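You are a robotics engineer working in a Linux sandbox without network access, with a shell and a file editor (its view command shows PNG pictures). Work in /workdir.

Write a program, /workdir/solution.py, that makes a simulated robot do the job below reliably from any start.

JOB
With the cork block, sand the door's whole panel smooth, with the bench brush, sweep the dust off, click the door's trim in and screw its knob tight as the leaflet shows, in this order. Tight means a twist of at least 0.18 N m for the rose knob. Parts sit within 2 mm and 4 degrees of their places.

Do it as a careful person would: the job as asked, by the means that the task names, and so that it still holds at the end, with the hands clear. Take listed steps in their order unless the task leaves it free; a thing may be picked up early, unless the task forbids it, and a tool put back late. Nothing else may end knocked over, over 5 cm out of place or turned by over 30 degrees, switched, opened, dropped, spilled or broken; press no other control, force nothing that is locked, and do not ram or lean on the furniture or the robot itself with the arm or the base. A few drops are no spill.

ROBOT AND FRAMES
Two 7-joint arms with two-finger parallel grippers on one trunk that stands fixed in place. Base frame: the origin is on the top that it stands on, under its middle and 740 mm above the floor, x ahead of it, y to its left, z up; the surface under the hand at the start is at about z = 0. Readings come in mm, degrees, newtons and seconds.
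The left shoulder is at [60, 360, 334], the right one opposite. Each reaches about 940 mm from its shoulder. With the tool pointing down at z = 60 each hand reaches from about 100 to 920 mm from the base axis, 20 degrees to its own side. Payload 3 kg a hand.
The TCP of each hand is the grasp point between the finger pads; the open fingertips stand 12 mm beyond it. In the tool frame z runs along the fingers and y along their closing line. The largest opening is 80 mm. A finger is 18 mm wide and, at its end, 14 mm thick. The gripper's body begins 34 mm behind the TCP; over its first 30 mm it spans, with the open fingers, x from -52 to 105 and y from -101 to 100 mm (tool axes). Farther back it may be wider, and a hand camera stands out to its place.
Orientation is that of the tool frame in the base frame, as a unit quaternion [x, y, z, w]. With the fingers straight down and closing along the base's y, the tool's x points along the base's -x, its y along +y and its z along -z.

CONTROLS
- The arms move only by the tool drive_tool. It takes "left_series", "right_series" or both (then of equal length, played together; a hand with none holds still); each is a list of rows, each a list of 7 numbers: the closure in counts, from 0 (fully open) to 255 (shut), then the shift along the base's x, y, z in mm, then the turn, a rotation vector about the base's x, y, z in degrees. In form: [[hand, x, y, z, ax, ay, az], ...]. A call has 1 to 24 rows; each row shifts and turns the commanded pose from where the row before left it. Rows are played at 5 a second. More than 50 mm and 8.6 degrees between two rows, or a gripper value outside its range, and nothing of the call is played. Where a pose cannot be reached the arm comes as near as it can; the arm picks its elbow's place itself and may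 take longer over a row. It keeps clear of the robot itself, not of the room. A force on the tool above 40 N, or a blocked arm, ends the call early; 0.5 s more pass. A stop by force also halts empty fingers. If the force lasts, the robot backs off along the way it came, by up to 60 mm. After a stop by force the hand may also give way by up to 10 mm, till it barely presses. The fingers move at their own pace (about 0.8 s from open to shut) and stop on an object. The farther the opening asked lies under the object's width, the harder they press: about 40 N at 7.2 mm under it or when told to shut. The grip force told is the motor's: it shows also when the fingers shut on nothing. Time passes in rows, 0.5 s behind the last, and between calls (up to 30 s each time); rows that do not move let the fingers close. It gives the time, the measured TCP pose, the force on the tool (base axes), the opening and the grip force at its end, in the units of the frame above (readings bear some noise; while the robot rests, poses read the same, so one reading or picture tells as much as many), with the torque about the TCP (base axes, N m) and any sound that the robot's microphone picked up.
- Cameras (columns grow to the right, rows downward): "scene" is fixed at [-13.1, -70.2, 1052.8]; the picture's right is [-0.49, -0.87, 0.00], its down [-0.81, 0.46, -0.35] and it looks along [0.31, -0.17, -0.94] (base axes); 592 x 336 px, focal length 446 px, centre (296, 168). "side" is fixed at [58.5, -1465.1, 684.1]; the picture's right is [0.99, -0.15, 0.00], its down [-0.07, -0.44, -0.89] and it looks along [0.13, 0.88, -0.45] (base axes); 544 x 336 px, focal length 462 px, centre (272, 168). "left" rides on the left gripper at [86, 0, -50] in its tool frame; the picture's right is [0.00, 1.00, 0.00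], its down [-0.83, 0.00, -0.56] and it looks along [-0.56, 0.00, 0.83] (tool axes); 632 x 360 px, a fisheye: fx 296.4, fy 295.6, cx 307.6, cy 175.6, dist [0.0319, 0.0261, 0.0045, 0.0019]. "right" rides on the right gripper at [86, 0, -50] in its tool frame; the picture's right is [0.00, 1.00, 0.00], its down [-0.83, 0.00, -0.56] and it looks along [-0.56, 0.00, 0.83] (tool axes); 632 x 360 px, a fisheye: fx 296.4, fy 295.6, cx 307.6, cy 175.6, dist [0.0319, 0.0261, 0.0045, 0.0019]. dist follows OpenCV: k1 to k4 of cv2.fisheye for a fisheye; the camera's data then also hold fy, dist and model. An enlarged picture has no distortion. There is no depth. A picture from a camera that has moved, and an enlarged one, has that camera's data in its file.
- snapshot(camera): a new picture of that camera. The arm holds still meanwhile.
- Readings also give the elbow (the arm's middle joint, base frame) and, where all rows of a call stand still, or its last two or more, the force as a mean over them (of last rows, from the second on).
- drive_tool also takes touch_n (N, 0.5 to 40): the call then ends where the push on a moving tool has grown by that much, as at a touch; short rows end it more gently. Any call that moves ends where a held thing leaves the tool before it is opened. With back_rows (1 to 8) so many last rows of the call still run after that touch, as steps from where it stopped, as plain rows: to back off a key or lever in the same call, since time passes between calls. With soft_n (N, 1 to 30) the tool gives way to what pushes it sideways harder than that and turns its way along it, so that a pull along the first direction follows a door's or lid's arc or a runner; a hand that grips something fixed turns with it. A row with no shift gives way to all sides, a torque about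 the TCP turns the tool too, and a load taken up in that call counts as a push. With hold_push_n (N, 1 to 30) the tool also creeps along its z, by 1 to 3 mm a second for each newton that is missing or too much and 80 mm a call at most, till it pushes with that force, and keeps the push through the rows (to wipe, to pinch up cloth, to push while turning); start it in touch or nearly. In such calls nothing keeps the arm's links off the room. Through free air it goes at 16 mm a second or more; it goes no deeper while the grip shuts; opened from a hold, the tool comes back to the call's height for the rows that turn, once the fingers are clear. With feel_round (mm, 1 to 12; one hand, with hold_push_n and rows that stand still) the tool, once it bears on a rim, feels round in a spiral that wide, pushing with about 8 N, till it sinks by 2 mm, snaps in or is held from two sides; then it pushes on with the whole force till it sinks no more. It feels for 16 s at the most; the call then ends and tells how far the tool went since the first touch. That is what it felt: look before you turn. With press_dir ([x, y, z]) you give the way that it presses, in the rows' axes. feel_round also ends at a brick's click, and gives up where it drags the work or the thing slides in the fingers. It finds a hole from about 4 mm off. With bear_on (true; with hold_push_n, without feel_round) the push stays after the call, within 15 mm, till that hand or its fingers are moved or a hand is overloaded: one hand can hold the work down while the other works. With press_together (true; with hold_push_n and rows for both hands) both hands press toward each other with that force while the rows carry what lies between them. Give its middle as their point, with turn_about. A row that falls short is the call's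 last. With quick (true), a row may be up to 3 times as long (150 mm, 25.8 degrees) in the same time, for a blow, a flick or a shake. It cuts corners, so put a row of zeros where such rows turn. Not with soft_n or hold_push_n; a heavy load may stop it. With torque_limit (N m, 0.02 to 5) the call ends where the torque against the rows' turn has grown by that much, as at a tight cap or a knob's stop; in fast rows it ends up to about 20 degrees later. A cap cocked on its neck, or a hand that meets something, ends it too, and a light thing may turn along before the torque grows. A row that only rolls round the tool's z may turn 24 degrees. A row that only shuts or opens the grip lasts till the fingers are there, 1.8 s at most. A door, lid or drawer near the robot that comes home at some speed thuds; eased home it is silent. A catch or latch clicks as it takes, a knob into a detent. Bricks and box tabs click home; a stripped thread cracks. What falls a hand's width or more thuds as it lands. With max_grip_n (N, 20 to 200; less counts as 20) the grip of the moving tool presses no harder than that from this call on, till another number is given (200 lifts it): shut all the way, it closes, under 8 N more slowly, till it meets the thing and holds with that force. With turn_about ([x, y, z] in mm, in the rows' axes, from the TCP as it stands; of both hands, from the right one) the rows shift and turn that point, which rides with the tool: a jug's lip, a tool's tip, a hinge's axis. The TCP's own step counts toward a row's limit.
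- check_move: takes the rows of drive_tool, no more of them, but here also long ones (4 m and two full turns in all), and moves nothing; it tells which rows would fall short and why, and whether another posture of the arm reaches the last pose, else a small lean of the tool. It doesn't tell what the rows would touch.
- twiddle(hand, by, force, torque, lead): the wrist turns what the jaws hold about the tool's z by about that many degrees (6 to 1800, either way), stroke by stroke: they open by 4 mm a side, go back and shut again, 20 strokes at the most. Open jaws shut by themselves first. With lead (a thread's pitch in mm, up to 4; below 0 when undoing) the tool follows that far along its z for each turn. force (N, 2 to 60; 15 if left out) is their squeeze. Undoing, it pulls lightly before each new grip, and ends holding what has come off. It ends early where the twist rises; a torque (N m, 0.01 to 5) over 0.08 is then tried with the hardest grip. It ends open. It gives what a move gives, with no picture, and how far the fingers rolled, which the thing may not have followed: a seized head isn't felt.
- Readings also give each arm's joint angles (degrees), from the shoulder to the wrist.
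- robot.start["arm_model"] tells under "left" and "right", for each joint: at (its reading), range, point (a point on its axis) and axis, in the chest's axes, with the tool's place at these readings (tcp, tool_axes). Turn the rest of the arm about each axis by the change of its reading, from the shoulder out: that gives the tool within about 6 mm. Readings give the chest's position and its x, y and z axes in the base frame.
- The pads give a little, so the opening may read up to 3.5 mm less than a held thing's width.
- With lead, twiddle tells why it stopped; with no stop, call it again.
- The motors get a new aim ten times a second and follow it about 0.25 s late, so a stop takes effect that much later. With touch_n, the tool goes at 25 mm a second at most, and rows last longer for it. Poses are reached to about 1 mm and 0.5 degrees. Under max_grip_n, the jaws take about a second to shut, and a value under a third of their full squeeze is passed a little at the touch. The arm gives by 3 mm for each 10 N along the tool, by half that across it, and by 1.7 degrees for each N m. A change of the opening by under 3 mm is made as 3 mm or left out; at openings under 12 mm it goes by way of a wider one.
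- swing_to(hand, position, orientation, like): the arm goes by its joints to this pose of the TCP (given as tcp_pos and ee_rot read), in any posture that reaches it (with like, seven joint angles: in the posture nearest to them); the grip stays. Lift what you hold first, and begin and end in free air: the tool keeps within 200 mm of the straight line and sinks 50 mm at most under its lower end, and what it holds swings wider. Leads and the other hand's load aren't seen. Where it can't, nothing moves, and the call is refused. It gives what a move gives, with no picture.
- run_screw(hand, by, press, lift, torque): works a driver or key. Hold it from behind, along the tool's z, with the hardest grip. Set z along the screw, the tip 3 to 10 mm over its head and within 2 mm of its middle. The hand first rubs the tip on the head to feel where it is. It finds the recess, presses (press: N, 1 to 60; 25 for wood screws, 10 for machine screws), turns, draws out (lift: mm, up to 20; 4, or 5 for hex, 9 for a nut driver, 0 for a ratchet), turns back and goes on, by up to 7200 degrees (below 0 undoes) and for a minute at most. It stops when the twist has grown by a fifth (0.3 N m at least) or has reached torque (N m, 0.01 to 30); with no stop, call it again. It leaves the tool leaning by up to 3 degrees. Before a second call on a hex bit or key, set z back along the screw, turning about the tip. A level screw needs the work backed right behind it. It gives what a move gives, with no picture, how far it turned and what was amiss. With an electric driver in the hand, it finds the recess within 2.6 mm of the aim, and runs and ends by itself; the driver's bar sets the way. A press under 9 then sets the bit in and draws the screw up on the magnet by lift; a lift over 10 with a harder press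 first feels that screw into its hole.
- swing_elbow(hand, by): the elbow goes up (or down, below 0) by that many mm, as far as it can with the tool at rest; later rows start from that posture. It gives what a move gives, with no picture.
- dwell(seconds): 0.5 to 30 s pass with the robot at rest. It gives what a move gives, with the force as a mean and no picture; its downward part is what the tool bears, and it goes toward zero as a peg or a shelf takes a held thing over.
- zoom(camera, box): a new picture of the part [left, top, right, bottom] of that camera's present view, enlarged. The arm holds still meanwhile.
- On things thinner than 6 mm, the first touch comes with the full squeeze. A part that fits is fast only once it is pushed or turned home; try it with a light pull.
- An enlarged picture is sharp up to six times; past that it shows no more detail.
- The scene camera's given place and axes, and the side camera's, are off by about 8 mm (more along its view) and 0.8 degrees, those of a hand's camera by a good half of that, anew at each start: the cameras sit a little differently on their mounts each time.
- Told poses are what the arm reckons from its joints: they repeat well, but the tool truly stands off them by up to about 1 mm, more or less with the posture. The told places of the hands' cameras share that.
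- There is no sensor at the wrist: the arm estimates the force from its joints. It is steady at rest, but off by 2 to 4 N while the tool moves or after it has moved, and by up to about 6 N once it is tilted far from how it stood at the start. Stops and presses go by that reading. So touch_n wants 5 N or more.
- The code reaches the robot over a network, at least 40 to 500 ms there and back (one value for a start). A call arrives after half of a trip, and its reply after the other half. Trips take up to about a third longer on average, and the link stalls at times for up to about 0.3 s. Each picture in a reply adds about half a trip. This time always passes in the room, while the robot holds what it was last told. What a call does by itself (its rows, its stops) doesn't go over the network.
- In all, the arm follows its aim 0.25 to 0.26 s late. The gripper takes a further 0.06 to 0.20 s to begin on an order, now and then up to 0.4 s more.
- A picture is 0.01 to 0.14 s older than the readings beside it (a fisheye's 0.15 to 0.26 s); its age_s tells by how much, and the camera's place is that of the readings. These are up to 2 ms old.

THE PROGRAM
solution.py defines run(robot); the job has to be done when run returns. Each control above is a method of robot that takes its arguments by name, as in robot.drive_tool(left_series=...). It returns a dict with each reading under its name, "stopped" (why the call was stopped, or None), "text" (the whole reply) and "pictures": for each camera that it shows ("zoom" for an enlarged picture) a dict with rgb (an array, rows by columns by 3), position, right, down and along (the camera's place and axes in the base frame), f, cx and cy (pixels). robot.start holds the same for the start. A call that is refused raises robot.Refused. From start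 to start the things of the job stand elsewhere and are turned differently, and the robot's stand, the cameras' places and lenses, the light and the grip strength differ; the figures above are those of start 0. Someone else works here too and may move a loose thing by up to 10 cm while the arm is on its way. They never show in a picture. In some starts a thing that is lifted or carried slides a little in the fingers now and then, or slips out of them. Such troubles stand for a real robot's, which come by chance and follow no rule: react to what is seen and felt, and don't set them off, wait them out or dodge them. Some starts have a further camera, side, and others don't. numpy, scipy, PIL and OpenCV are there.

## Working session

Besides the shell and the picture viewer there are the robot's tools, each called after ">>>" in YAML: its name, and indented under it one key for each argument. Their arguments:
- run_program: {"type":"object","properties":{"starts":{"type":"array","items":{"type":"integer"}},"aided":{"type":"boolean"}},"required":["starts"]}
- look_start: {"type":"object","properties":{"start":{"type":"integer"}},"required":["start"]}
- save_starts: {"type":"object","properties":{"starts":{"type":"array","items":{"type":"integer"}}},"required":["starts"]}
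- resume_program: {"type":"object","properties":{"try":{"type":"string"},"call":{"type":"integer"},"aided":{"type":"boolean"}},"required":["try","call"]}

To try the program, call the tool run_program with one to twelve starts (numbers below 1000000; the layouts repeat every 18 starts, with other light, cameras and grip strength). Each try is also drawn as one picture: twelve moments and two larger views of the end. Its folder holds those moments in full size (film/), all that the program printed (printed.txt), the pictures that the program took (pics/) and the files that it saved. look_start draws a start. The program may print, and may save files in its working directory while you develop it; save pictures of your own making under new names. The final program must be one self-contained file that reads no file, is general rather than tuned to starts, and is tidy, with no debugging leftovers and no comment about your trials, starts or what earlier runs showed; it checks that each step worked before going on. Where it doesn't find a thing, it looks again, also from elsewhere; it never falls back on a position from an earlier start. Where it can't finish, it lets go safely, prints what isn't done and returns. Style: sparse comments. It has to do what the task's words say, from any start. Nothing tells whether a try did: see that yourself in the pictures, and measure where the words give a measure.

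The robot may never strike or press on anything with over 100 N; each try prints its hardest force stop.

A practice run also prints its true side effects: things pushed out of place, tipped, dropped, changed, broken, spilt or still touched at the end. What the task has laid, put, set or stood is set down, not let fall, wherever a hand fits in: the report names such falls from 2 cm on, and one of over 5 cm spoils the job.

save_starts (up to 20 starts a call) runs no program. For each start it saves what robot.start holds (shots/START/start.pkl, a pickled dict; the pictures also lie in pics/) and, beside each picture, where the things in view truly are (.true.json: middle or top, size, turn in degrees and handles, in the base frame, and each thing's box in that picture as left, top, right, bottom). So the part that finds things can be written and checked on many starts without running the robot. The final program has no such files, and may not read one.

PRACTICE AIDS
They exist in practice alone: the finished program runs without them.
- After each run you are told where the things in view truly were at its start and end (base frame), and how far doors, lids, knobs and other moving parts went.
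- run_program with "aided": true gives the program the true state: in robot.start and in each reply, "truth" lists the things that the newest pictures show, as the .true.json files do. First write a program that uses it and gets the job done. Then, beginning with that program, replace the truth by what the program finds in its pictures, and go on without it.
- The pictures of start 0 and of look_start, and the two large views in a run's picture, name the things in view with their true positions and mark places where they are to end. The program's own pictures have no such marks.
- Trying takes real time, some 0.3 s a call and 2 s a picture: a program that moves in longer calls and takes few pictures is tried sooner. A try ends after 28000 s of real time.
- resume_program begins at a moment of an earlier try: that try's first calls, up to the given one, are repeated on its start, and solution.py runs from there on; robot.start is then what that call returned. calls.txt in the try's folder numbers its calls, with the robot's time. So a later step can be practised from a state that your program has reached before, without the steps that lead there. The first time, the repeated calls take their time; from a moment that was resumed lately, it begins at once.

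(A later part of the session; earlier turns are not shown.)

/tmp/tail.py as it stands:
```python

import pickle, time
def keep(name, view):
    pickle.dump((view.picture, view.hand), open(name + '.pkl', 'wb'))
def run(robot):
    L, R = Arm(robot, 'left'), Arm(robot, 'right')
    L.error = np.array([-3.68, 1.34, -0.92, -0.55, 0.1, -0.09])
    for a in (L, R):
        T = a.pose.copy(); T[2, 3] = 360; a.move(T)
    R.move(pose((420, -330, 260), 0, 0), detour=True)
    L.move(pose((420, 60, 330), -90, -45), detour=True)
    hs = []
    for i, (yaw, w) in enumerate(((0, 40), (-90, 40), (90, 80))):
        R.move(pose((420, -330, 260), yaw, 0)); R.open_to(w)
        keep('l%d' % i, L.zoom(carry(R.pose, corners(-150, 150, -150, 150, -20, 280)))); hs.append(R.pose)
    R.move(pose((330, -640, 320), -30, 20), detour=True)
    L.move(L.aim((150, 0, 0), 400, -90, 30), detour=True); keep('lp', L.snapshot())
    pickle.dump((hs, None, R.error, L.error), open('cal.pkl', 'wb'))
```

```bash
cd /workdir; cat src/f_job.py; cat dev/tail.py; cat dev/build.sh; cat dev/lg.sh
```

```text
class Job:
    def __init__(self, robot):
        self.robot, self.sounds = robot, []
        self.left, self.right = Arm(robot, 'left', self.sounds), Arm(robot, 'right', self.sounds)
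        self.arm, self.scene, self.origin = self.right, None, None
        self.last_seen, self.homes, self.haze = {}, {}, 0
        self.mishap, self.pressed = None, False

    # Getting about

    def other(self):
        return self.left if self.arm is self.right else self.right

    def use(self, arm, towards):
        if arm is not self.arm:
            self.travel(self.arm.rest)
            self.arm.straighten(self.arm.rest)
            self.arm = arm
            arm.face(towards)
        return arm

    def travel(self, target):
        """Go to a pose by the lowest of a few routes that keeps clear of everything."""
        arm = self.arm
        points = self.scene.obstacles() if self.scene else np.zeros((0, 3))
        hang = arm.load.hand[2, 3] if arm.load else FINGERTIP
        lane = self.scene.door[0, 3] if self.scene else target[0, 3]
        best = (-np.inf, None)
        for level, by_lane in product((60, 85, 130, HIGH - FINGERTIP), (False, True)):
            z = max(level + hang, arm.pose[2, 3], target[2, 3])
            start, end = (raised(T, z - T[2, 3]) for T in (arm.pose, target))
            stops = [start, end]
            if by_lane:
                stops[1:1] = [arm.unfolded(pose((min(lane - T[0, 3], 0), 0, 0)) @ T) for T in stops]
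            across = [T for a, b in zip(stops, stops[1:]) for T in arm.path(a, b, 30, detour=True)]
            room = min(min(clearance(T, HAND_BOXES + finger_boxes(arm.width), points),
                           clearance(T @ inv(arm.load.hand), [box_of(arm.load.kind)], points) if arm.load else 12) for T in across)
            if room > best[0] + 1:
                best = (room, arm.path(arm.pose, start, 25) + across + arm.path(end, target, 25))
            if room > 11:
                break
        arm.follow(best[1])

    def back_off(self):
        """After a mishap: put down what is held, and rise clear."""
        arm = self.arm
        if self.scene:
            self.mishap = min(SPOTS[:3], key=lambda spot: norm(self.scene.door[:2, 3] + spot - arm.pose[:2, 3]))
        if arm.load:
            arm.move(raised(arm.pose, 30), 10)
            self.set_down(self.origin)
        arm.open_to(min(arm.width + 10, 80))
        arm.move(raised(arm.pose, max(130 - arm.pose[2, 3], 0)), 20)

    def attempt(self, step, tries=6):
        for _ in range(tries):
            try:
                step()
                return True
            except (Failed, self.robot.Refused) as trouble:
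                print('Trouble:', trouble)
            try:
                self.back_off()
            except (Failed, self.robot.Refused) as trouble:
                print('Trouble in backing off:', trouble)
        return False

    # Looking

    def calibrate(self, arm, door, middle, stations, firmness):
        self.use(arm, door[:3, 3]).open_to(80)
        views = []
        for yaw, pitch, distance in stations:
            target = arm.aim(carry(door, (0, middle, 0)), distance, yaw, pitch)
            arm.move(target, detour=True)
            views.append(arm.zoom(carry(door, corners(-95, 95, -182, 132, 0, 0))))
        arm.move(raised(arm.pose, HIGH - arm.pose[2, 3]))
        door, arm.error = calibrate(views, door, firmness)
        white = np.median(views[0].flat(views[0].logs, door @ pose((0, 134, 0)), (80, 4), 1), (0, 1))
        arm.white = arm.white + white - white[1]
        return door

    def find_door(self):
        for arm in (self.left, self.right):
            arm.move(raised(arm.pose, HIGH - arm.pose[2, 3]))
        for arm in (self.left, self.right):
            arm.move(arm.rest, detour=True)
        arm = self.arm = self.right
        for y in (-330, -60, -560):
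            arm.move(arm.unfolded(pose((400, y, HIGH), 0, 25)), detour=True)
            view = arm.snapshot()
            score, door = match(view, view.blue, door_template(3), pose((*view.eye[:2], DOOR_HEIGHT)), 420, 3, range(0, 360, 4))
            if score > 0.65:
                break
        else:
            raise Failed('the door was not seen')
        stations = ((0, 30, 300), (0, 0, 330), (70, 10, 330), (60, 35, 280), (-70, 10, 330), (-60, 35, 280))
        door = self.calibrate(arm, door, -25, stations, 0.01)
        scene = Scene(door, [self.left.shoulder, self.right.shoulder])
        arm.move(pose((door[0, 3] + 80, door[1, 3], HIGH), 0, 10), detour=True)
        scene.leaflets['door'] = find_leaflets(arm.snapshot(), door)
        self.calibrate(self.left, door, 20, ((-10, 30, 280), (-30, 10, 330), (-110, 0, 300), (-70, 10, 250)), 1)
        self.scene = scene

    def survey(self, spot):
        """Look straight down on the bench from high over a spot given from the door."""
        below = np.array([*self.scene.door[:2, 3] + spot, self.scene.floor])
        target = self.arm.aim(below, 480, 0, 34)
        if self.arm.strain(target) > 10:
            target = self.use(self.other(), below).aim(below, 480, 0, 34)
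        self.travel(target)
        self.arm.straighten(target)
        self.arm.open_to(80)
        self.scene.update(self.arm.zoom(below + corners(-400, 400, -400, 400, 0, 0)), spot)
        self.last_seen.update({thing.kind: spot for thing in self.scene.things})

    def choose(self, kind, places, pitches):
        """Look for a thing, from one spot after another, until there is a way to take it."""
        arms = {self.left: 3, self.right: 3, self.arm: 0}
        spots, self.mishap = [self.mishap, self.last_seen.get(kind), *SPOTS], None
        for spot in dict.fromkeys(filter(None, spots)):
            self.survey(spot)
            plan = best_plan(self.scene, arms, kind, places, pitches)
            if plan.cost > AWKWARD and kind in TRIM:
                aside = best_plan(self.scene, arms, kind, self.scene.free_places(kind, self.arm.pose[:3, 3]), (*pitches, -10, -20))
                if aside.cost + 10 < plan.cost:
                    self.set_down(self.take(aside).place)
                    self.survey(spot)
                    plan = best_plan(self.scene, arms, kind, places, pitches)
            if plan.arm:
                return plan
        raise Failed(f'no {kind} was seen that can be taken')

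    # Taking and putting down

    def take(self, plan):
        """Look closely at the planned thing and grip it; gives the plan with the grip as it came out."""
        arm, thing, grip = self.use(plan.arm, plan.thing.pose[:3, 3]), plan.thing, plan.grip
        self.scene.things = [other for other in self.scene.things if other is not thing]
        arm.open_to(80)
        self.travel(raised(thing.pose @ grip.hand, CLOSE_UP))
        margin = np.array(SIZE[thing.kind]) + (60, 60, 0)
        view = arm.zoom(carry(thing.pose, block(margin)))
        near = [found.pose for found in self.scene.find(view, [thing.kind], thing.pose[:3, 3], 100)
                if norm(found.pose[:3, 3] - thing.pose[:3, 3]) < 12]
        if not near:
            raise Failed(f'the {thing.kind} is no longer where it was seen')
        yaw = angles(thing.pose)[0]
        self.origin = pose(near[0][:3, 3], yaw + wrap(angles(near[0])[0] - yaw, 90))
        self.homes.setdefault(thing.kind, self.origin)
        pick = self.origin @ grip.hand
        arm.open_to(grip.opening)
        above = SIZE[thing.kind][2] + 14 - GRIPS[thing.kind][0]
        arm.move(raised(pick, above + 7), 25)
        arm.settle(raised(pick, above), np.zeros((1, 3)), 0.5)
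        arm.creep(arm.path(arm.pose, pick, 5))
        arm.open_to(0, max_grip_n=200)
        if not -4.5 < arm.width - grip.width < 2:
            raise Failed(f'the fingers did not close on the {thing.kind}')
        x, _, z = carry(inv(pick), arm.pose[:3, 3])
        arm.load = grip._replace(hand=grip.hand @ pose((x, 0, z)), width=arm.width)
        arm.move(raised(arm.pose, 25), 10)
        return plan._replace(grip=arm.load)

    def set_down(self, place):
        arm, grip = self.arm, self.arm.load
        self.travel(raised(place @ grip.hand, 20))
        arm.move(raised(place @ grip.hand, -6), 1.5, touch_n=6)
        arm.open_to(grip.opening)
        arm.move(raised(arm.pose, 60), 15)

    # Sanding and sweeping

    def inspect_panel(self):
        door = self.scene.door
        arm = self.use(self.right, door[:3, 3])
        self.travel(arm.aim(door[:3, 3], 260, 0, 30))
        arm.open_to(80)
        return judge_panel(arm.zoom(carry(door, corners(-60, 60, -105, 105, 0, 0))), door)

    def rub(self, kind, force, strokes):
        """Press a tool on the panel and draw it to and fro between these points; then put it back."""
        door = self.scene.door
        plan = self.take(self.choose(kind, [door], PITCHES))
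        arm = self.arm
        stops = [door @ pose((x, y, 0)) @ plan.grip.hand for x, y in [(0, 0)] + strokes]
        self.travel(raised(stops[0], 20))
        arm.move(raised(stops[0], -8), 1.5, touch_n=6)
        arm.press(force, 4)
        catches = 0
        for i in range(1, len(stops), 2):
            line = [raised(T, arm.pose[2, 3] - T[2, 3]) for T in stops[i:i + 2]]
            way = [T for a, b in zip([arm.pose] + line, line) for T in arm.path(a, b, 25)]
            catches += arm.follow(way, hold_push_n=force, press_dir=[0, 0, -1])
            if catches > 2:
                raise Failed(f'the {kind} keeps catching on something')
        arm.move(raised(arm.pose, 25), 10)
        self.set_down(self.homes[kind])

    def sand(self):
        lengthwise = [(x, y) for x in (8, -8) * 4 for y in (72, -72)]
        self.rub('cork block', 12, lengthwise + [(x, y) for y in (-70, 70) for x in (8, -8) * 4])
        ridges, self.haze = self.inspect_panel()
        if ridges > 0.06:
            raise Failed('the panel is still rough')

    def sweep(self):
        self.rub('brush', 7, [(x, y) for x in (8, -8) * 2 for y in (95, -95)])
        if self.inspect_panel()[1] > max(0.009, self.haze - 0.011):
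            raise Failed('the panel is still dusty')

    # Trim

    def sight(self, mouth):
        """Measure the held part and its pocket in one picture; gives the hand's pose with the part in the mouth."""
        arm, scene = self.arm, self.scene
        size = SIZE[arm.load.kind]
        part = arm.pose @ inv(arm.load.hand)
        view = arm.zoom(np.r_[carry(part, block(size)), carry(mouth, block(np.add(size, (50, 50, -size[2]))))])
        scene.hide(view, scene.fitted, 4)
        outline = -np.clip(view.warm, 0.3, 1.25)
        stages = [(outline, 7), (outline, 4), (view.blue, 2), (view.blue, 1.2), (view.blue, 0.8)]
        part, seen = fit_pose(view, stages, partial(box_lines, size), part, (2, 0.5, 3, 0.7, 1, 0.3))
        if agreement(seen) < 0.3:
            raise Failed(f'the {arm.load.kind} sits askew in the fingers')
        scene.hide(view, scene.fitted + [Thing(arm.load.kind, part)], 6)
        empty = [pocket for pocket in POCKETS if not any(norm(thing.pose[:2, 3] - (scene.door @ seat(pocket))[:2, 3]) < 5 for thing in scene.fitted)]
        lines = place_lines(inv(mouth) @ scene.door, join([pocket_lines(pocket, 3) for pocket in empty]))
        mouth, seen = fit_pose(view, product([view.blue], (3, 2, 1.2, 0.8)), lambda _: lines, mouth, (2, 2, 0.3, 0.2, 0.05, 0.05))
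        arm.load = arm.load._replace(hand=inv(part) @ view.hand)
        return mouth

    def insert(self, mouth):
        """Set the held part into its pocket; gives the pocket's mouth as it was measured."""
        arm = self.arm
        kind = arm.load.kind
        inward = np.sign(carry(inv(mouth), self.scene.door[:3, 3])[1])
        for _ in range(3):
            self.travel(mouth @ pose((0, 22 * inward * ('strip' in kind), 30)) @ arm.load.hand)
            measured = self.sight(mouth)
            target = measured @ arm.load.hand
            arm.creep(arm.path(arm.pose, raised(target, 14), 15))
            arm.settle(raised(target, 3), carry(inv(arm.load.hand), block(SIZE[kind])), 0.3)
            if arm.sink(target, POCKET_DEPTH + 2, 1.2, [3]):
                return measured
            arm.move(raised(arm.pose, 20), 7)
        raise Failed(f'the {kind} did not go into its pocket')

    def snapped(self):
        heard = ' '.join(self.sounds)
        return heard.rfind('snap') > heard.rfind('pop')

    def click(self, kind, mouth, grip):
        """Press a part that lies in its pocket home with the shut fingertips."""
        arm = self.arm
        arm.open_to(0)
        hand = pose((0, 0, 0), *angles(mouth @ grip.hand))
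        tip = carry(hand, (9 * np.sign(angles(hand)[1].round()), 0, -FINGERTIP))
        top = carry(mouth, (0, 0, box_of(kind)[5] - POCKET_DEPTH))
        arm.move(pose(top - tip + (0, 0, 10)) @ hand, 15)
        arm.move(pose(top - tip + (0, 0, 3.5)) @ hand, 4)
        if kind == 'plate':
            arm.press(12, 8)
            home = (arm.pose[:3, 3] + tip - top)[2] < 2
        else:
            for force in (10, 15, 20, 25, 30):
                if not self.snapped():
                    arm.press(force, 4)
            if not self.snapped():
                arm.move(raised(arm.pose, -3), 0.5, touch_n=9)
            home = self.snapped()
        arm.move(raised(arm.pose, 35), 10)
        if not home:
            raise Failed(f'the {kind} did not go home')

    def fit(self, pocket):
        kind = pocket[0]
        mouths = [self.scene.door @ seat(pocket) @ pose(yaw=yaw) for yaw in range(0, 360, 90 if kind == 'rose' else 180)]
        plan = self.choose(kind, mouths, PITCHES)
        arm, mouth, grip = self.use(plan.arm, plan.thing.pose[:3, 3]), plan.place, plan.grip
        if not self.pressed and any(coincide(plan.thing.pose, other) for other in mouths):
            self.travel(raised(mouth @ grip.hand, 25))
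        else:
            self.pressed = False
            self.take(plan)
            self.sounds.clear()
            mouth, grip = self.insert(mouth), arm.load
            arm.open_to(grip.width + 10)
            arm.move(raised(arm.pose, 28), 10)
        self.pressed = True
        self.click(kind, mouth, grip)
        self.pressed = False
        self.sounds.clear()
        self.scene.fitted.append(Thing(kind, raised(mouth, -POCKET_DEPTH)))

    # Knob

    def hole(self):
        plate = self.scene.fitted[-1]
        return pose(carry(plate.pose, (0, 0, box_of('plate')[5])))

    def set_knob(self):
        """Stand the knob's stud in the plate's hole."""
        plan = self.take(self.choose('knob', [self.hole() @ pose(yaw=yaw) for yaw in range(0, 360, 30)], PITCHES))
        arm = self.arm
        target = plan.place @ arm.load.hand
        self.travel(raised(target, 15))
        for _ in range(3):
            arm.settle(raised(target, 7), np.zeros((1, 3)), 0.3)
            if arm.sink(target, STUD_LENGTH, 4, [3, 6]):
                break
        else:
            raise Failed('the knob did not go into its hole')
        arm.open_to(50)
        arm.move(raised(arm.pose, 50), 10)

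    def screw_knob(self):
        """Run the knob down in long strokes with a light grip, tighten it, and feel that it has come down."""
        hole = self.hole()
        arm = self.use(self.right, hole[:3, 3])
        grasp = raised(hole, HEAD_HEIGHT - STUD_LENGTH + 4)
        arm.open_to(46)
        self.travel(arm.unfolded(raised(grasp, 220) @ pose(pitch=10)))
        # This near the shoulder the hand only points straight down with the elbow swung aside.
        arm.swing(raised(grasp, 220), 1)
        arm.move(raised(grasp, 25), 25)
        arm.settle(grasp, np.zeros((1, 3)), 0.3)
        for stroke in range(20):
            arm.roll(arm.joints[6] + 150)
            arm.open_to(0, max_grip_n=20)
            if abs(arm.width - 2 * HEAD_RADIUS) > 4:
                raise Failed('the fingers did not close on the knob')
            seated = arm.roll(-239, torque_limit=0.3)
            arm.open_to(46, max_grip_n=200)
            if seated and arm.tighten(TWIST):
                break
        else:
            raise Failed('the knob did not come tight')
        arm.open_to(46)
        arm.roll(arm.joints[6] + 75)
        top = raised(hole, SIZE['knob'][2] - STUD_LENGTH + FINGERTIP) @ pose(yaw=angles(arm.pose)[0])
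        arm.move(raised(top, 14), 10)
        arm.open_to(0)
        arm.move(raised(top, -3), 0.7, touch_n=7)
        proud = arm.pose[2, 3] - top[2, 3]
        arm.move(raised(grasp, 220) @ pose(yaw=angles(arm.pose)[0]), 20)
        if proud > 3:
            raise Failed('the knob jammed before it was down')


SPOTS = [(65, -310), (65, 320), (65, 0), (-10, 250), (130, 360), (-10, -360), (130, -260)]


def run(robot):
    job = Job(robot)
    steps = [('finding the door', job.find_door), ('sanding the panel', job.sand), ('sweeping the dust off', job.sweep)]
    steps += [(f'clicking in a {pocket[0]}', partial(job.fit, pocket)) for pocket in POCKETS]
    steps += [('setting the knob in', job.set_knob), ('screwing the knob tight', job.screw_knob)]
    while steps and job.attempt(steps[0][1]):
        steps.pop(0)
    job.attempt(lambda: job.travel(job.arm.rest), 2)
    print('Not done: ' + '; '.join(name for name, _ in steps) if steps else 'The job is done.')


# ---- development hooks (not part of the final program)
import pickle as _pk
np.set_printoptions(precision=2, suppress=True, linewidth=200)
_n = [0]
_logf = []
def log(*a):
    if not _logf: _logf.append(open('log.txt', 'w'))
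    print(*a, file=_logf[0], flush=True)
def _keep(tag, view, *extra):
    _n[0] += 1
    _pk.dump((view.picture, view.hand, view._args, extra), open('%03d_%s.pkl' % (_n[0], tag), 'wb'))
_vi = View.__init__
def _vinit(self, picture, hand, error, width, white):
    _vi(self, picture, hand, error, width, white); self._args = (error, width, white)
View.__init__ = _vinit
_z = Arm.zoom
def _zoom(self, points):
    import sys
    v = _z(self, points); f = sys._getframe(1); job = f.f_locals.get('self')
    _keep(f.f_code.co_name, v, self.side, tuple(self.load) if self.load else None, job.scene.door if getattr(job, 'scene', None) else None,
          [tuple(t) for t in job.scene.fitted] if getattr(job, 'scene', None) else None, f.f_locals.get('mouth'))
    return v
Arm.zoom = _zoom
def _st(a):
    r = a.reply; s = a.side
    return '%s t%.0f p%s a%s F%s w%.1f q%s' % (s[0], r['clock'], a.pose[:3, 3].round(1), angles(a.pose).round(1), np.round(r[s + '_contact_force']).astype(int), a.width, np.round(r[s + '_joint angles']).astype(int))
_calls = [0]
_rd = Arm.read
def _read(self, reply):
    o = _rd(self, reply)
    if reply.get('stopped') and 'as much as was asked' not in reply['stopped']: log('   STOP', reply['stopped'][:230], _st(self))
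    ex = [l for l in reply.get('text', '').split('\n') if l and 'allow a turn' not in l and not l.startswith(('left_', 'right_', 'clock', 'chest', 'stops so', 'stopped'))]
    if ex and reply is not self.robot.start: log('   note', str(ex)[:260])
    return o
Arm.read = _read
def _wrap(cls, name, show):
    f = getattr(cls, name)
    def g(self, *a, **k):
        r = f(self, *a, **k); show(self, r, *a, **k); return r
    setattr(cls, name, g)
_wrap(Job, 'choose', lambda j, p, *a: log('plan', p.thing.kind, p.arm.side, 'cost %.0f' % p.cost, 'at', p.thing.pose[:3, 3].round(), '%.0f' % angles(p.thing.pose)[0], 'grip', p.grip.hand[:3, 3].round(), angles(p.grip.hand)[:2].round(), p.grip.opening, 'to', p.place[:2, 3].round(), '%.0f' % angles(p.place)[0]))
_wrap(Job, 'take', lambda j, p, *a: log('  took, close-up shift', (j.origin[:3, 3] - p.thing.pose[:3, 3]).round(1), _st(j.arm)))
_wrap(Job, 'set_down', lambda j, r, *a: log('  set down', _st(j.arm)))
_wrap(Job, 'find_door', lambda j, r: log('door', j.scene.door[:3, 3], angles(j.scene.door), j.right.error, j.left.error))
_wrap(Arm, 'press', lambda a, r, f, n, **k: log('    press', f, k or '', _st(a), ''.join(a.sounds)))
_wrap(Arm, 'settle', lambda a, r, T, pts, tol: tol < 0.4 and log('    settle miss', (a.pose[:3, 3] - T[:3, 3]).round(2), (angles(a.pose) - angles(T)).round(2), 'z %.1f' % T[2, 3]))
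_sg = Job.sight
def _sight(self, mouth):
    h = self.arm.load.hand; m = _sg(self, mouth); d = h @ inv(self.arm.load.hand); e = inv(mouth) @ m
    log('    sight part', d[:3, 3], angles(d), 'mouth', e[:3, 3], angles(e)); return m
Job.sight = _sight
_fl = Arm.follow
def _follow(self, poses, **o):
    r = _fl(self, poses, **o)
    if not o and norm(self.pose[:3, 3] - poses[-1][:3, 3]) > 4: log('   SHORT', poses[-1][:3, 3].round(), angles(poses[-1]).round(), _st(self))
    return r
Arm.follow = _follow
_rd2 = Arm.read
def _read2(self, reply):
    if reply.get('heard') and reply is not self.robot.start: log('   heard', reply['heard'], 't%.0f' % reply['clock'])
    return _rd2(self, reply)
Arm.read = _read2
def resumed(robot, n):
    s = _pk.load(open('/workdir/shots/%d/start.pkl' % (n % 18), 'rb'))
    class R:
        start = {**s, **{k: v for k, v in robot.start.items() if k != 'pictures'}}
        def __getattr__(self, k): return getattr(robot, k)
    return R()
def tr(r, *names):
    return [(t['name'][:9], t['centre'], t['yaw'], t['tilt']) for t in r.get('truth', []) if any(n in t['name'] for n in names)]
_wrap(Arm, 'sink', lambda a, r, T, d, e, rr: log('    sink', r, '%.1f' % (T[2, 3] - a.pose[2, 3]), _st(a)))
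_wrap(Arm, 'tighten', lambda a, r, t: log('    tighten', r, _st(a)))
_wrap(Arm, 'swing', lambda a, r, T, s: log('    swing', _st(a)))
_wrap(Job, 'inspect_panel', lambda j, r: log('  panel', np.round(r, 3) * 100))
class Counting:
    def __init__(self, robot, n=0): self._r, self._n = robot, n
    def __getattr__(self, k):
        f = getattr(self._r, k)
        if k in ('start', 'Refused'): return f
        def g(**kw):
            self._n += 1; return f(**kw)
        return g
_ji = Job.__init__
def _jinit(self, robot): _ji(self, Counting(robot))
Job.__init__ = _jinit
def state(job):
    return dict(arm=job.arm.side, arms={a.side: (a.error, a.white, a.closure) for a in (job.left, job.right)}, last_seen=job.last_seen, homes=job.homes, haze=job.haze, mishap=job.mishap, pressed=job.pressed,
                scene=job.scene and {**job.scene.__dict__, 'fitted': [tuple(t) for t in job.scene.fitted], 'things': [tuple(t) for t in job.scene.things]})
def restore(robot, n, f):
    job = Job(resumed(robot, n)); s = _pk.load(open(f, 'rb'))
    for a in (job.left, job.right): a.error, a.white, a.closure = s['arms'][a.side]
    job.arm = getattr(job, s['arm']); job.last_seen, job.homes, job.haze = s['last_seen'], s['homes'], s['haze']; job.mishap, job.pressed = s.get('mishap'), s.get('pressed', False)
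    job.scene = Scene(s['scene']['door'], [job.left.shoulder, job.right.shoulder]); job.scene.__dict__.update(s['scene'])
    job.scene.fitted = [Thing(*t) for t in job.scene.fitted]; job.scene.things = [Thing(*t) for t in job.scene.things]
    return job
_at = Job.attempt
def _attempt(self, step, *a):
    def logged():
        n = self.robot._n; log('== call', n, 't%.0f' % self.arm.reply['clock'], getattr(step, '__name__', None) or step.args)
        _pk.dump(state(self), open('state_%03d.pkl' % n, 'wb'))
        try: step()
        except Exception as e: log('TROUBLE', repr(e)[:150], _st(self.arm)); raise
    return _at(self, logged, *a)
Job.attempt = _attempt
#!/bin/bash
cd /workdir; cat src/[a-y]_*.py "$@" > solution.py; python3 -c "import ast;ast.parse(open('solution.py').read())"
#!/bin/bash
sed -E 's/stopped in row ([0-9]+) \([a-z]+ hand\): the force on the tool/row \1/; s/\(the readings are.*measured one//; s/changed by as much.*tool got/touch/' "$@" | cut -c1-${W:-190}
```

```bash
cd /workdir; cat /tmp/a.py; echo ------; cat dev/exp4.py; echo -----; cat dev/exp5.py; echo ----; cat dev/exp6.py; ls runs | tail -12; cat /tmp/z.py
```

```text
exec(open('/workdir/dev/dv.py').read())
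SH={'rose':[[(-15,15,-15,15)],[(-9,3,-15,15),(2,6,-11,11),(5,9,-7,7)]],
 'knob':[[(-15,15,-7,7),(-12,12,-12,12),(-7,7,-15,15)],[(-11,8,-15.5,15.5),(7,12,-11,11),(-22,-10,-8,8)]],
 'short strip':[[box_of('short strip')[:4]]],'long strip':[[box_of('long strip')[:4]]],'brush':[[box_of('brush')[:4]]],'plate':[[box_of('plate')[:4]]]}
ims=[]
for f,k,c,h in [('029*/004*','short strip',(335,-284,42),90),('032*/006*','short strip',(300,-270,42),90),('032*/007*','long strip',(380,-12,12),130),('029*/008*','brush',(335,-284,62),130),('032*/008*','brush',(260,-660,47),130),('029*/012*','knob',(335,-284,70),100),('029*/011*','knob',(335,-284,70),100),('032*/001*','knob',(335,-284,45),100),('031*/006*','rose',(365,-251,50),45),('031*/006*','rose',(365,-331,50),45),('032*/002*','rose',(365,-241,50),45),('032*/007*','rose',(385,40,12),45),('032*/008*','plate',(365,-677,10),70)]:
    v,_=kept('runs/'+f+'look.pkl'); im=likeness(v,k,c[2]); b=bgr(v); b[...,0]=im*255
    out=[]
    for sh,col in zip(SH[k],((0,255,0),(0,0,255))):
        s,T=locate(v,im,sh,c,h); out.append((s,T))
        for q in sh: cv2.polylines(b,[v.project(carry(T,[(q[0],q[2],0),(q[1],q[2],0),(q[1],q[3],0),(q[0],q[3],0)])).astype(np.int32)],True,col,2)
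    s,T=max(out,key=lambda o:o[0])
    print(k,['%.2f'%o[0] for o in out],T[:2,3],'%.0f'%angles(T)[0],(ripple(v,T,SIZE[k][0])*1000).round().astype(int))
    if k=='brush': print(np.median(v.flat(v.light,T,(40,36),4),1))
    ims.append(b)
mont(ims,'dev/m1.png',5,0.42)
------

def look(job, p, d, tag):
    arm = job.arm
    job.travel(arm.aim(np.array(p, float), d, 0, 34)); arm.open_to(80)
    v = arm.zoom(np.array(p) + corners(-100, 100, -100, 100, 0, 0))
    log(tag, tr(arm.robot.snapshot(camera=arm.side), 'strip', 'brush', 'knob'))

def hand_over(job, shift, tips, width):
    giver, taker = job.right, job.left
    grip = giver.load
    hand = pose((400, 0, 260), 0, 0, 45)
    job.travel(pose((400, 0, 260)))
    giver.move(hand)
    log('giver', _st(giver))
    T = hand @ pose((shift, 0, 0)) @ pose(tips) @ pose(roll=-90)
    taker.open_to(width + 30)
    taker.face(np.array([400, 200, 0]))
    taker.move(T @ pose((0, 0, 90)))
    log('taker', _st(taker))
    taker.creep(taker.path(taker.pose, T, 5))
    log('taker', _st(taker), T[:3, 3], _st(giver))
    taker.open_to(0)
    log('taker', _st(taker), _st(giver))
    giver.read(taker.reply)
    giver.open_to(grip.width + 24)
    giver.move(hand @ pose((0, 0, 90)), 15)
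    log('giver', _st(giver), tr(giver.robot.snapshot(camera='right'), 'strip', 'brush'))
    giver.move(giver.rest, detour=True)
    taker.move(pose(T[:3, 3]))
    job.arm = taker

def run(robot):
    job = restore(robot, 21, '/workdir/runs/027_start21/state_033.pkl')
    door = job.scene.door
    bp = best_plan
    globals()['best_plan'] = lambda sc, arms, *a: bp(sc, {job.right: 0}, *a)
    GRIPS['short strip'] = (4, (0,), (-35,))
    job.take(job.choose('short strip', [door], (0,)))
    hand_over(job, 70, (0, 5, -10), 16)
    job.left.load = Grip('short strip', pose((35, 0, 15)), job.left.width, 34)
    job.set_down(door @ pose(yaw=-90))
    job.use(job.right, door[:3, 3])
    look(job, door[:3, 3], 260, 'strip')
    GRIPS['brush'] = (27, (0,), (-35,))
    job.take(job.choose('brush', [door], (0,)))
    hand_over(job, 70, (0, 6, -14), 50)
    job.left.load = Grip('brush', pose((35, 0, 24)), job.left.width, 68)
    job.set_down(pose((430, 120, 0), -70) if 0 else door @ pose((45, 0, 0), -90))
    job.use(job.right, door[:3, 3])
    look(job, door[:3, 3], 260, 'brush')
    job.take(job.choose('knob', [door], (20,)))
    job.travel(door @ pose((-40, -60, 20)) @ job.arm.load.hand)
    job.arm.open_to(60)
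    look(job, door[:3, 3], 260, 'knob')
    look(job, door[:3, 3], 450, 'knob')
-----

def look(job, p, d, tag):
    arm = job.arm
    job.travel(arm.aim(np.array(p, float), d, 0, 34)); arm.open_to(80)
    v = arm.zoom(np.array(p) + corners(-100, 100, -100, 100, 0, 0))
    t = [t for t in arm.robot.snapshot(camera=arm.side)['truth'] if t['centre'][2] > 32 and abs(t['centre'][0] - 335) < 100 and abs(t['centre'][1] + 284) < 120]
    log(tag, [(x['name'], x['centre'], x['size'], x['yaw'], x['tilt'], x['foot_top_z']) for x in t])
    return t

def lay(job, p, yaw, pitch):
    arm = job.arm
    job.travel(pose((*p, 100), yaw, pitch))
    arm.move(pose((*p, 65), yaw, pitch))
    arm.move(pose((*p, 38), yaw, pitch), 1.5, touch_n=6)
    log('laid', _st(arm))
    arm.open_to(50)
    arm.move(raised(arm.pose, 60), 15)

def run(robot):
    job = restore(robot, 21, '/workdir/runs/027_start21/state_033.pkl')
    door = job.scene.door
    bp = best_plan
    globals()['best_plan'] = lambda sc, arms, *a: bp(sc, {job.right: 0}, *a)
    GRIPS['rose'] = (1.5, (0, 90, 180, 270), (0,))
    for y in (-330, -250):
        job.take(job.choose('rose', [door], (45,)))
        lay(job, (365, y), 90, -25)
    t = look(job, door[:3, 3], 260, 'roses')
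    arm = job.arm
    c = max((x['centre'] for x in t if 'rose' in x['name']), key=lambda c: c[1])
    T = pose((c[0], c[1], 48), 90, 45)
    arm.open_to(50); job.travel(raised(T, 40)); arm.move(T, 3, touch_n=8); arm.open_to(0); log('grip', _st(arm))
    lay(job, (365, -240), 90, -25)
    job.take(job.choose('knob', [door], (28,)))
    lay(job, (320, -300), 60, -22)
    look(job, door[:3, 3], 260, 'knob')
    look(job, door[:3, 3] + (0, 100, 0), 450, 'knob')
----

def look(job, p, d, tag):
    arm = job.arm
    job.travel(arm.aim(np.array(p, float), d, 0, 34)); arm.open_to(80)
    v = arm.zoom(np.array(p) + corners(-100, 100, -100, 100, 0, 0))
    t = [t for t in arm.robot.snapshot(camera=arm.side)['truth'] if t['centre'][2] > 32 and abs(t['centre'][0] - 335) < 100 and abs(t['centre'][1] + 284) < 120]
    log(tag, [(x['name'], x['centre'], x['size'], x['yaw'], x['tilt'], x['foot_top_z']) for x in t])
    return t

def lay(job, p, yaw, pitch):
    arm = job.arm
    job.travel(pose((*p, 100), yaw, pitch))
    arm.move(pose((*p, 65), yaw, pitch))
    arm.move(pose((*p, 38), yaw, pitch), 1.5, touch_n=6)
    log('laid', _st(arm))
    arm.open_to(50)
    arm.move(raised(arm.pose, 60), 15)

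def run(robot):
    job = restore(robot, 21, '/workdir/runs/027_start21/state_033.pkl')
    door = job.scene.door; arm = job.arm = job.right
    arm.swing(pose((400, -284, 330), 0, 25), 0)
    look(job, door[:3, 3], 260, 'a')
    look(job, door[:3, 3] + (60, 80, 0), 450, 'b')
    job.take(job.choose('short strip', [door], (20,)))
    job.set_down(door @ pose((-50, 20, 0), 90))
    job.take(job.choose('rose', [door], (20,))) if 0 else 0
    job.use(job.right, door[:3, 3])
    look(job, door[:3, 3], 260, 'c')
    look(job, (400, 40, 0), 260, 'd')
    look(job, (300, -640, 0), 300, 'e')
023_start1
024_start1
025_start1
026_start22
026_start27
027_start21
027_start35
028_start21
029_start21
030_start21
031_start21
032_start21
exec(open('/workdir/dev/dv.py').read())
fs=sorted(sum([glob.glob(g) for g in sys.argv[3:]],[]))
mont([bgr(kept(f)[0]) for f in fs],'dev/m1.png',int(sys.argv[1]),float(sys.argv[2])); print([f[-22:-4] for f in fs])
```

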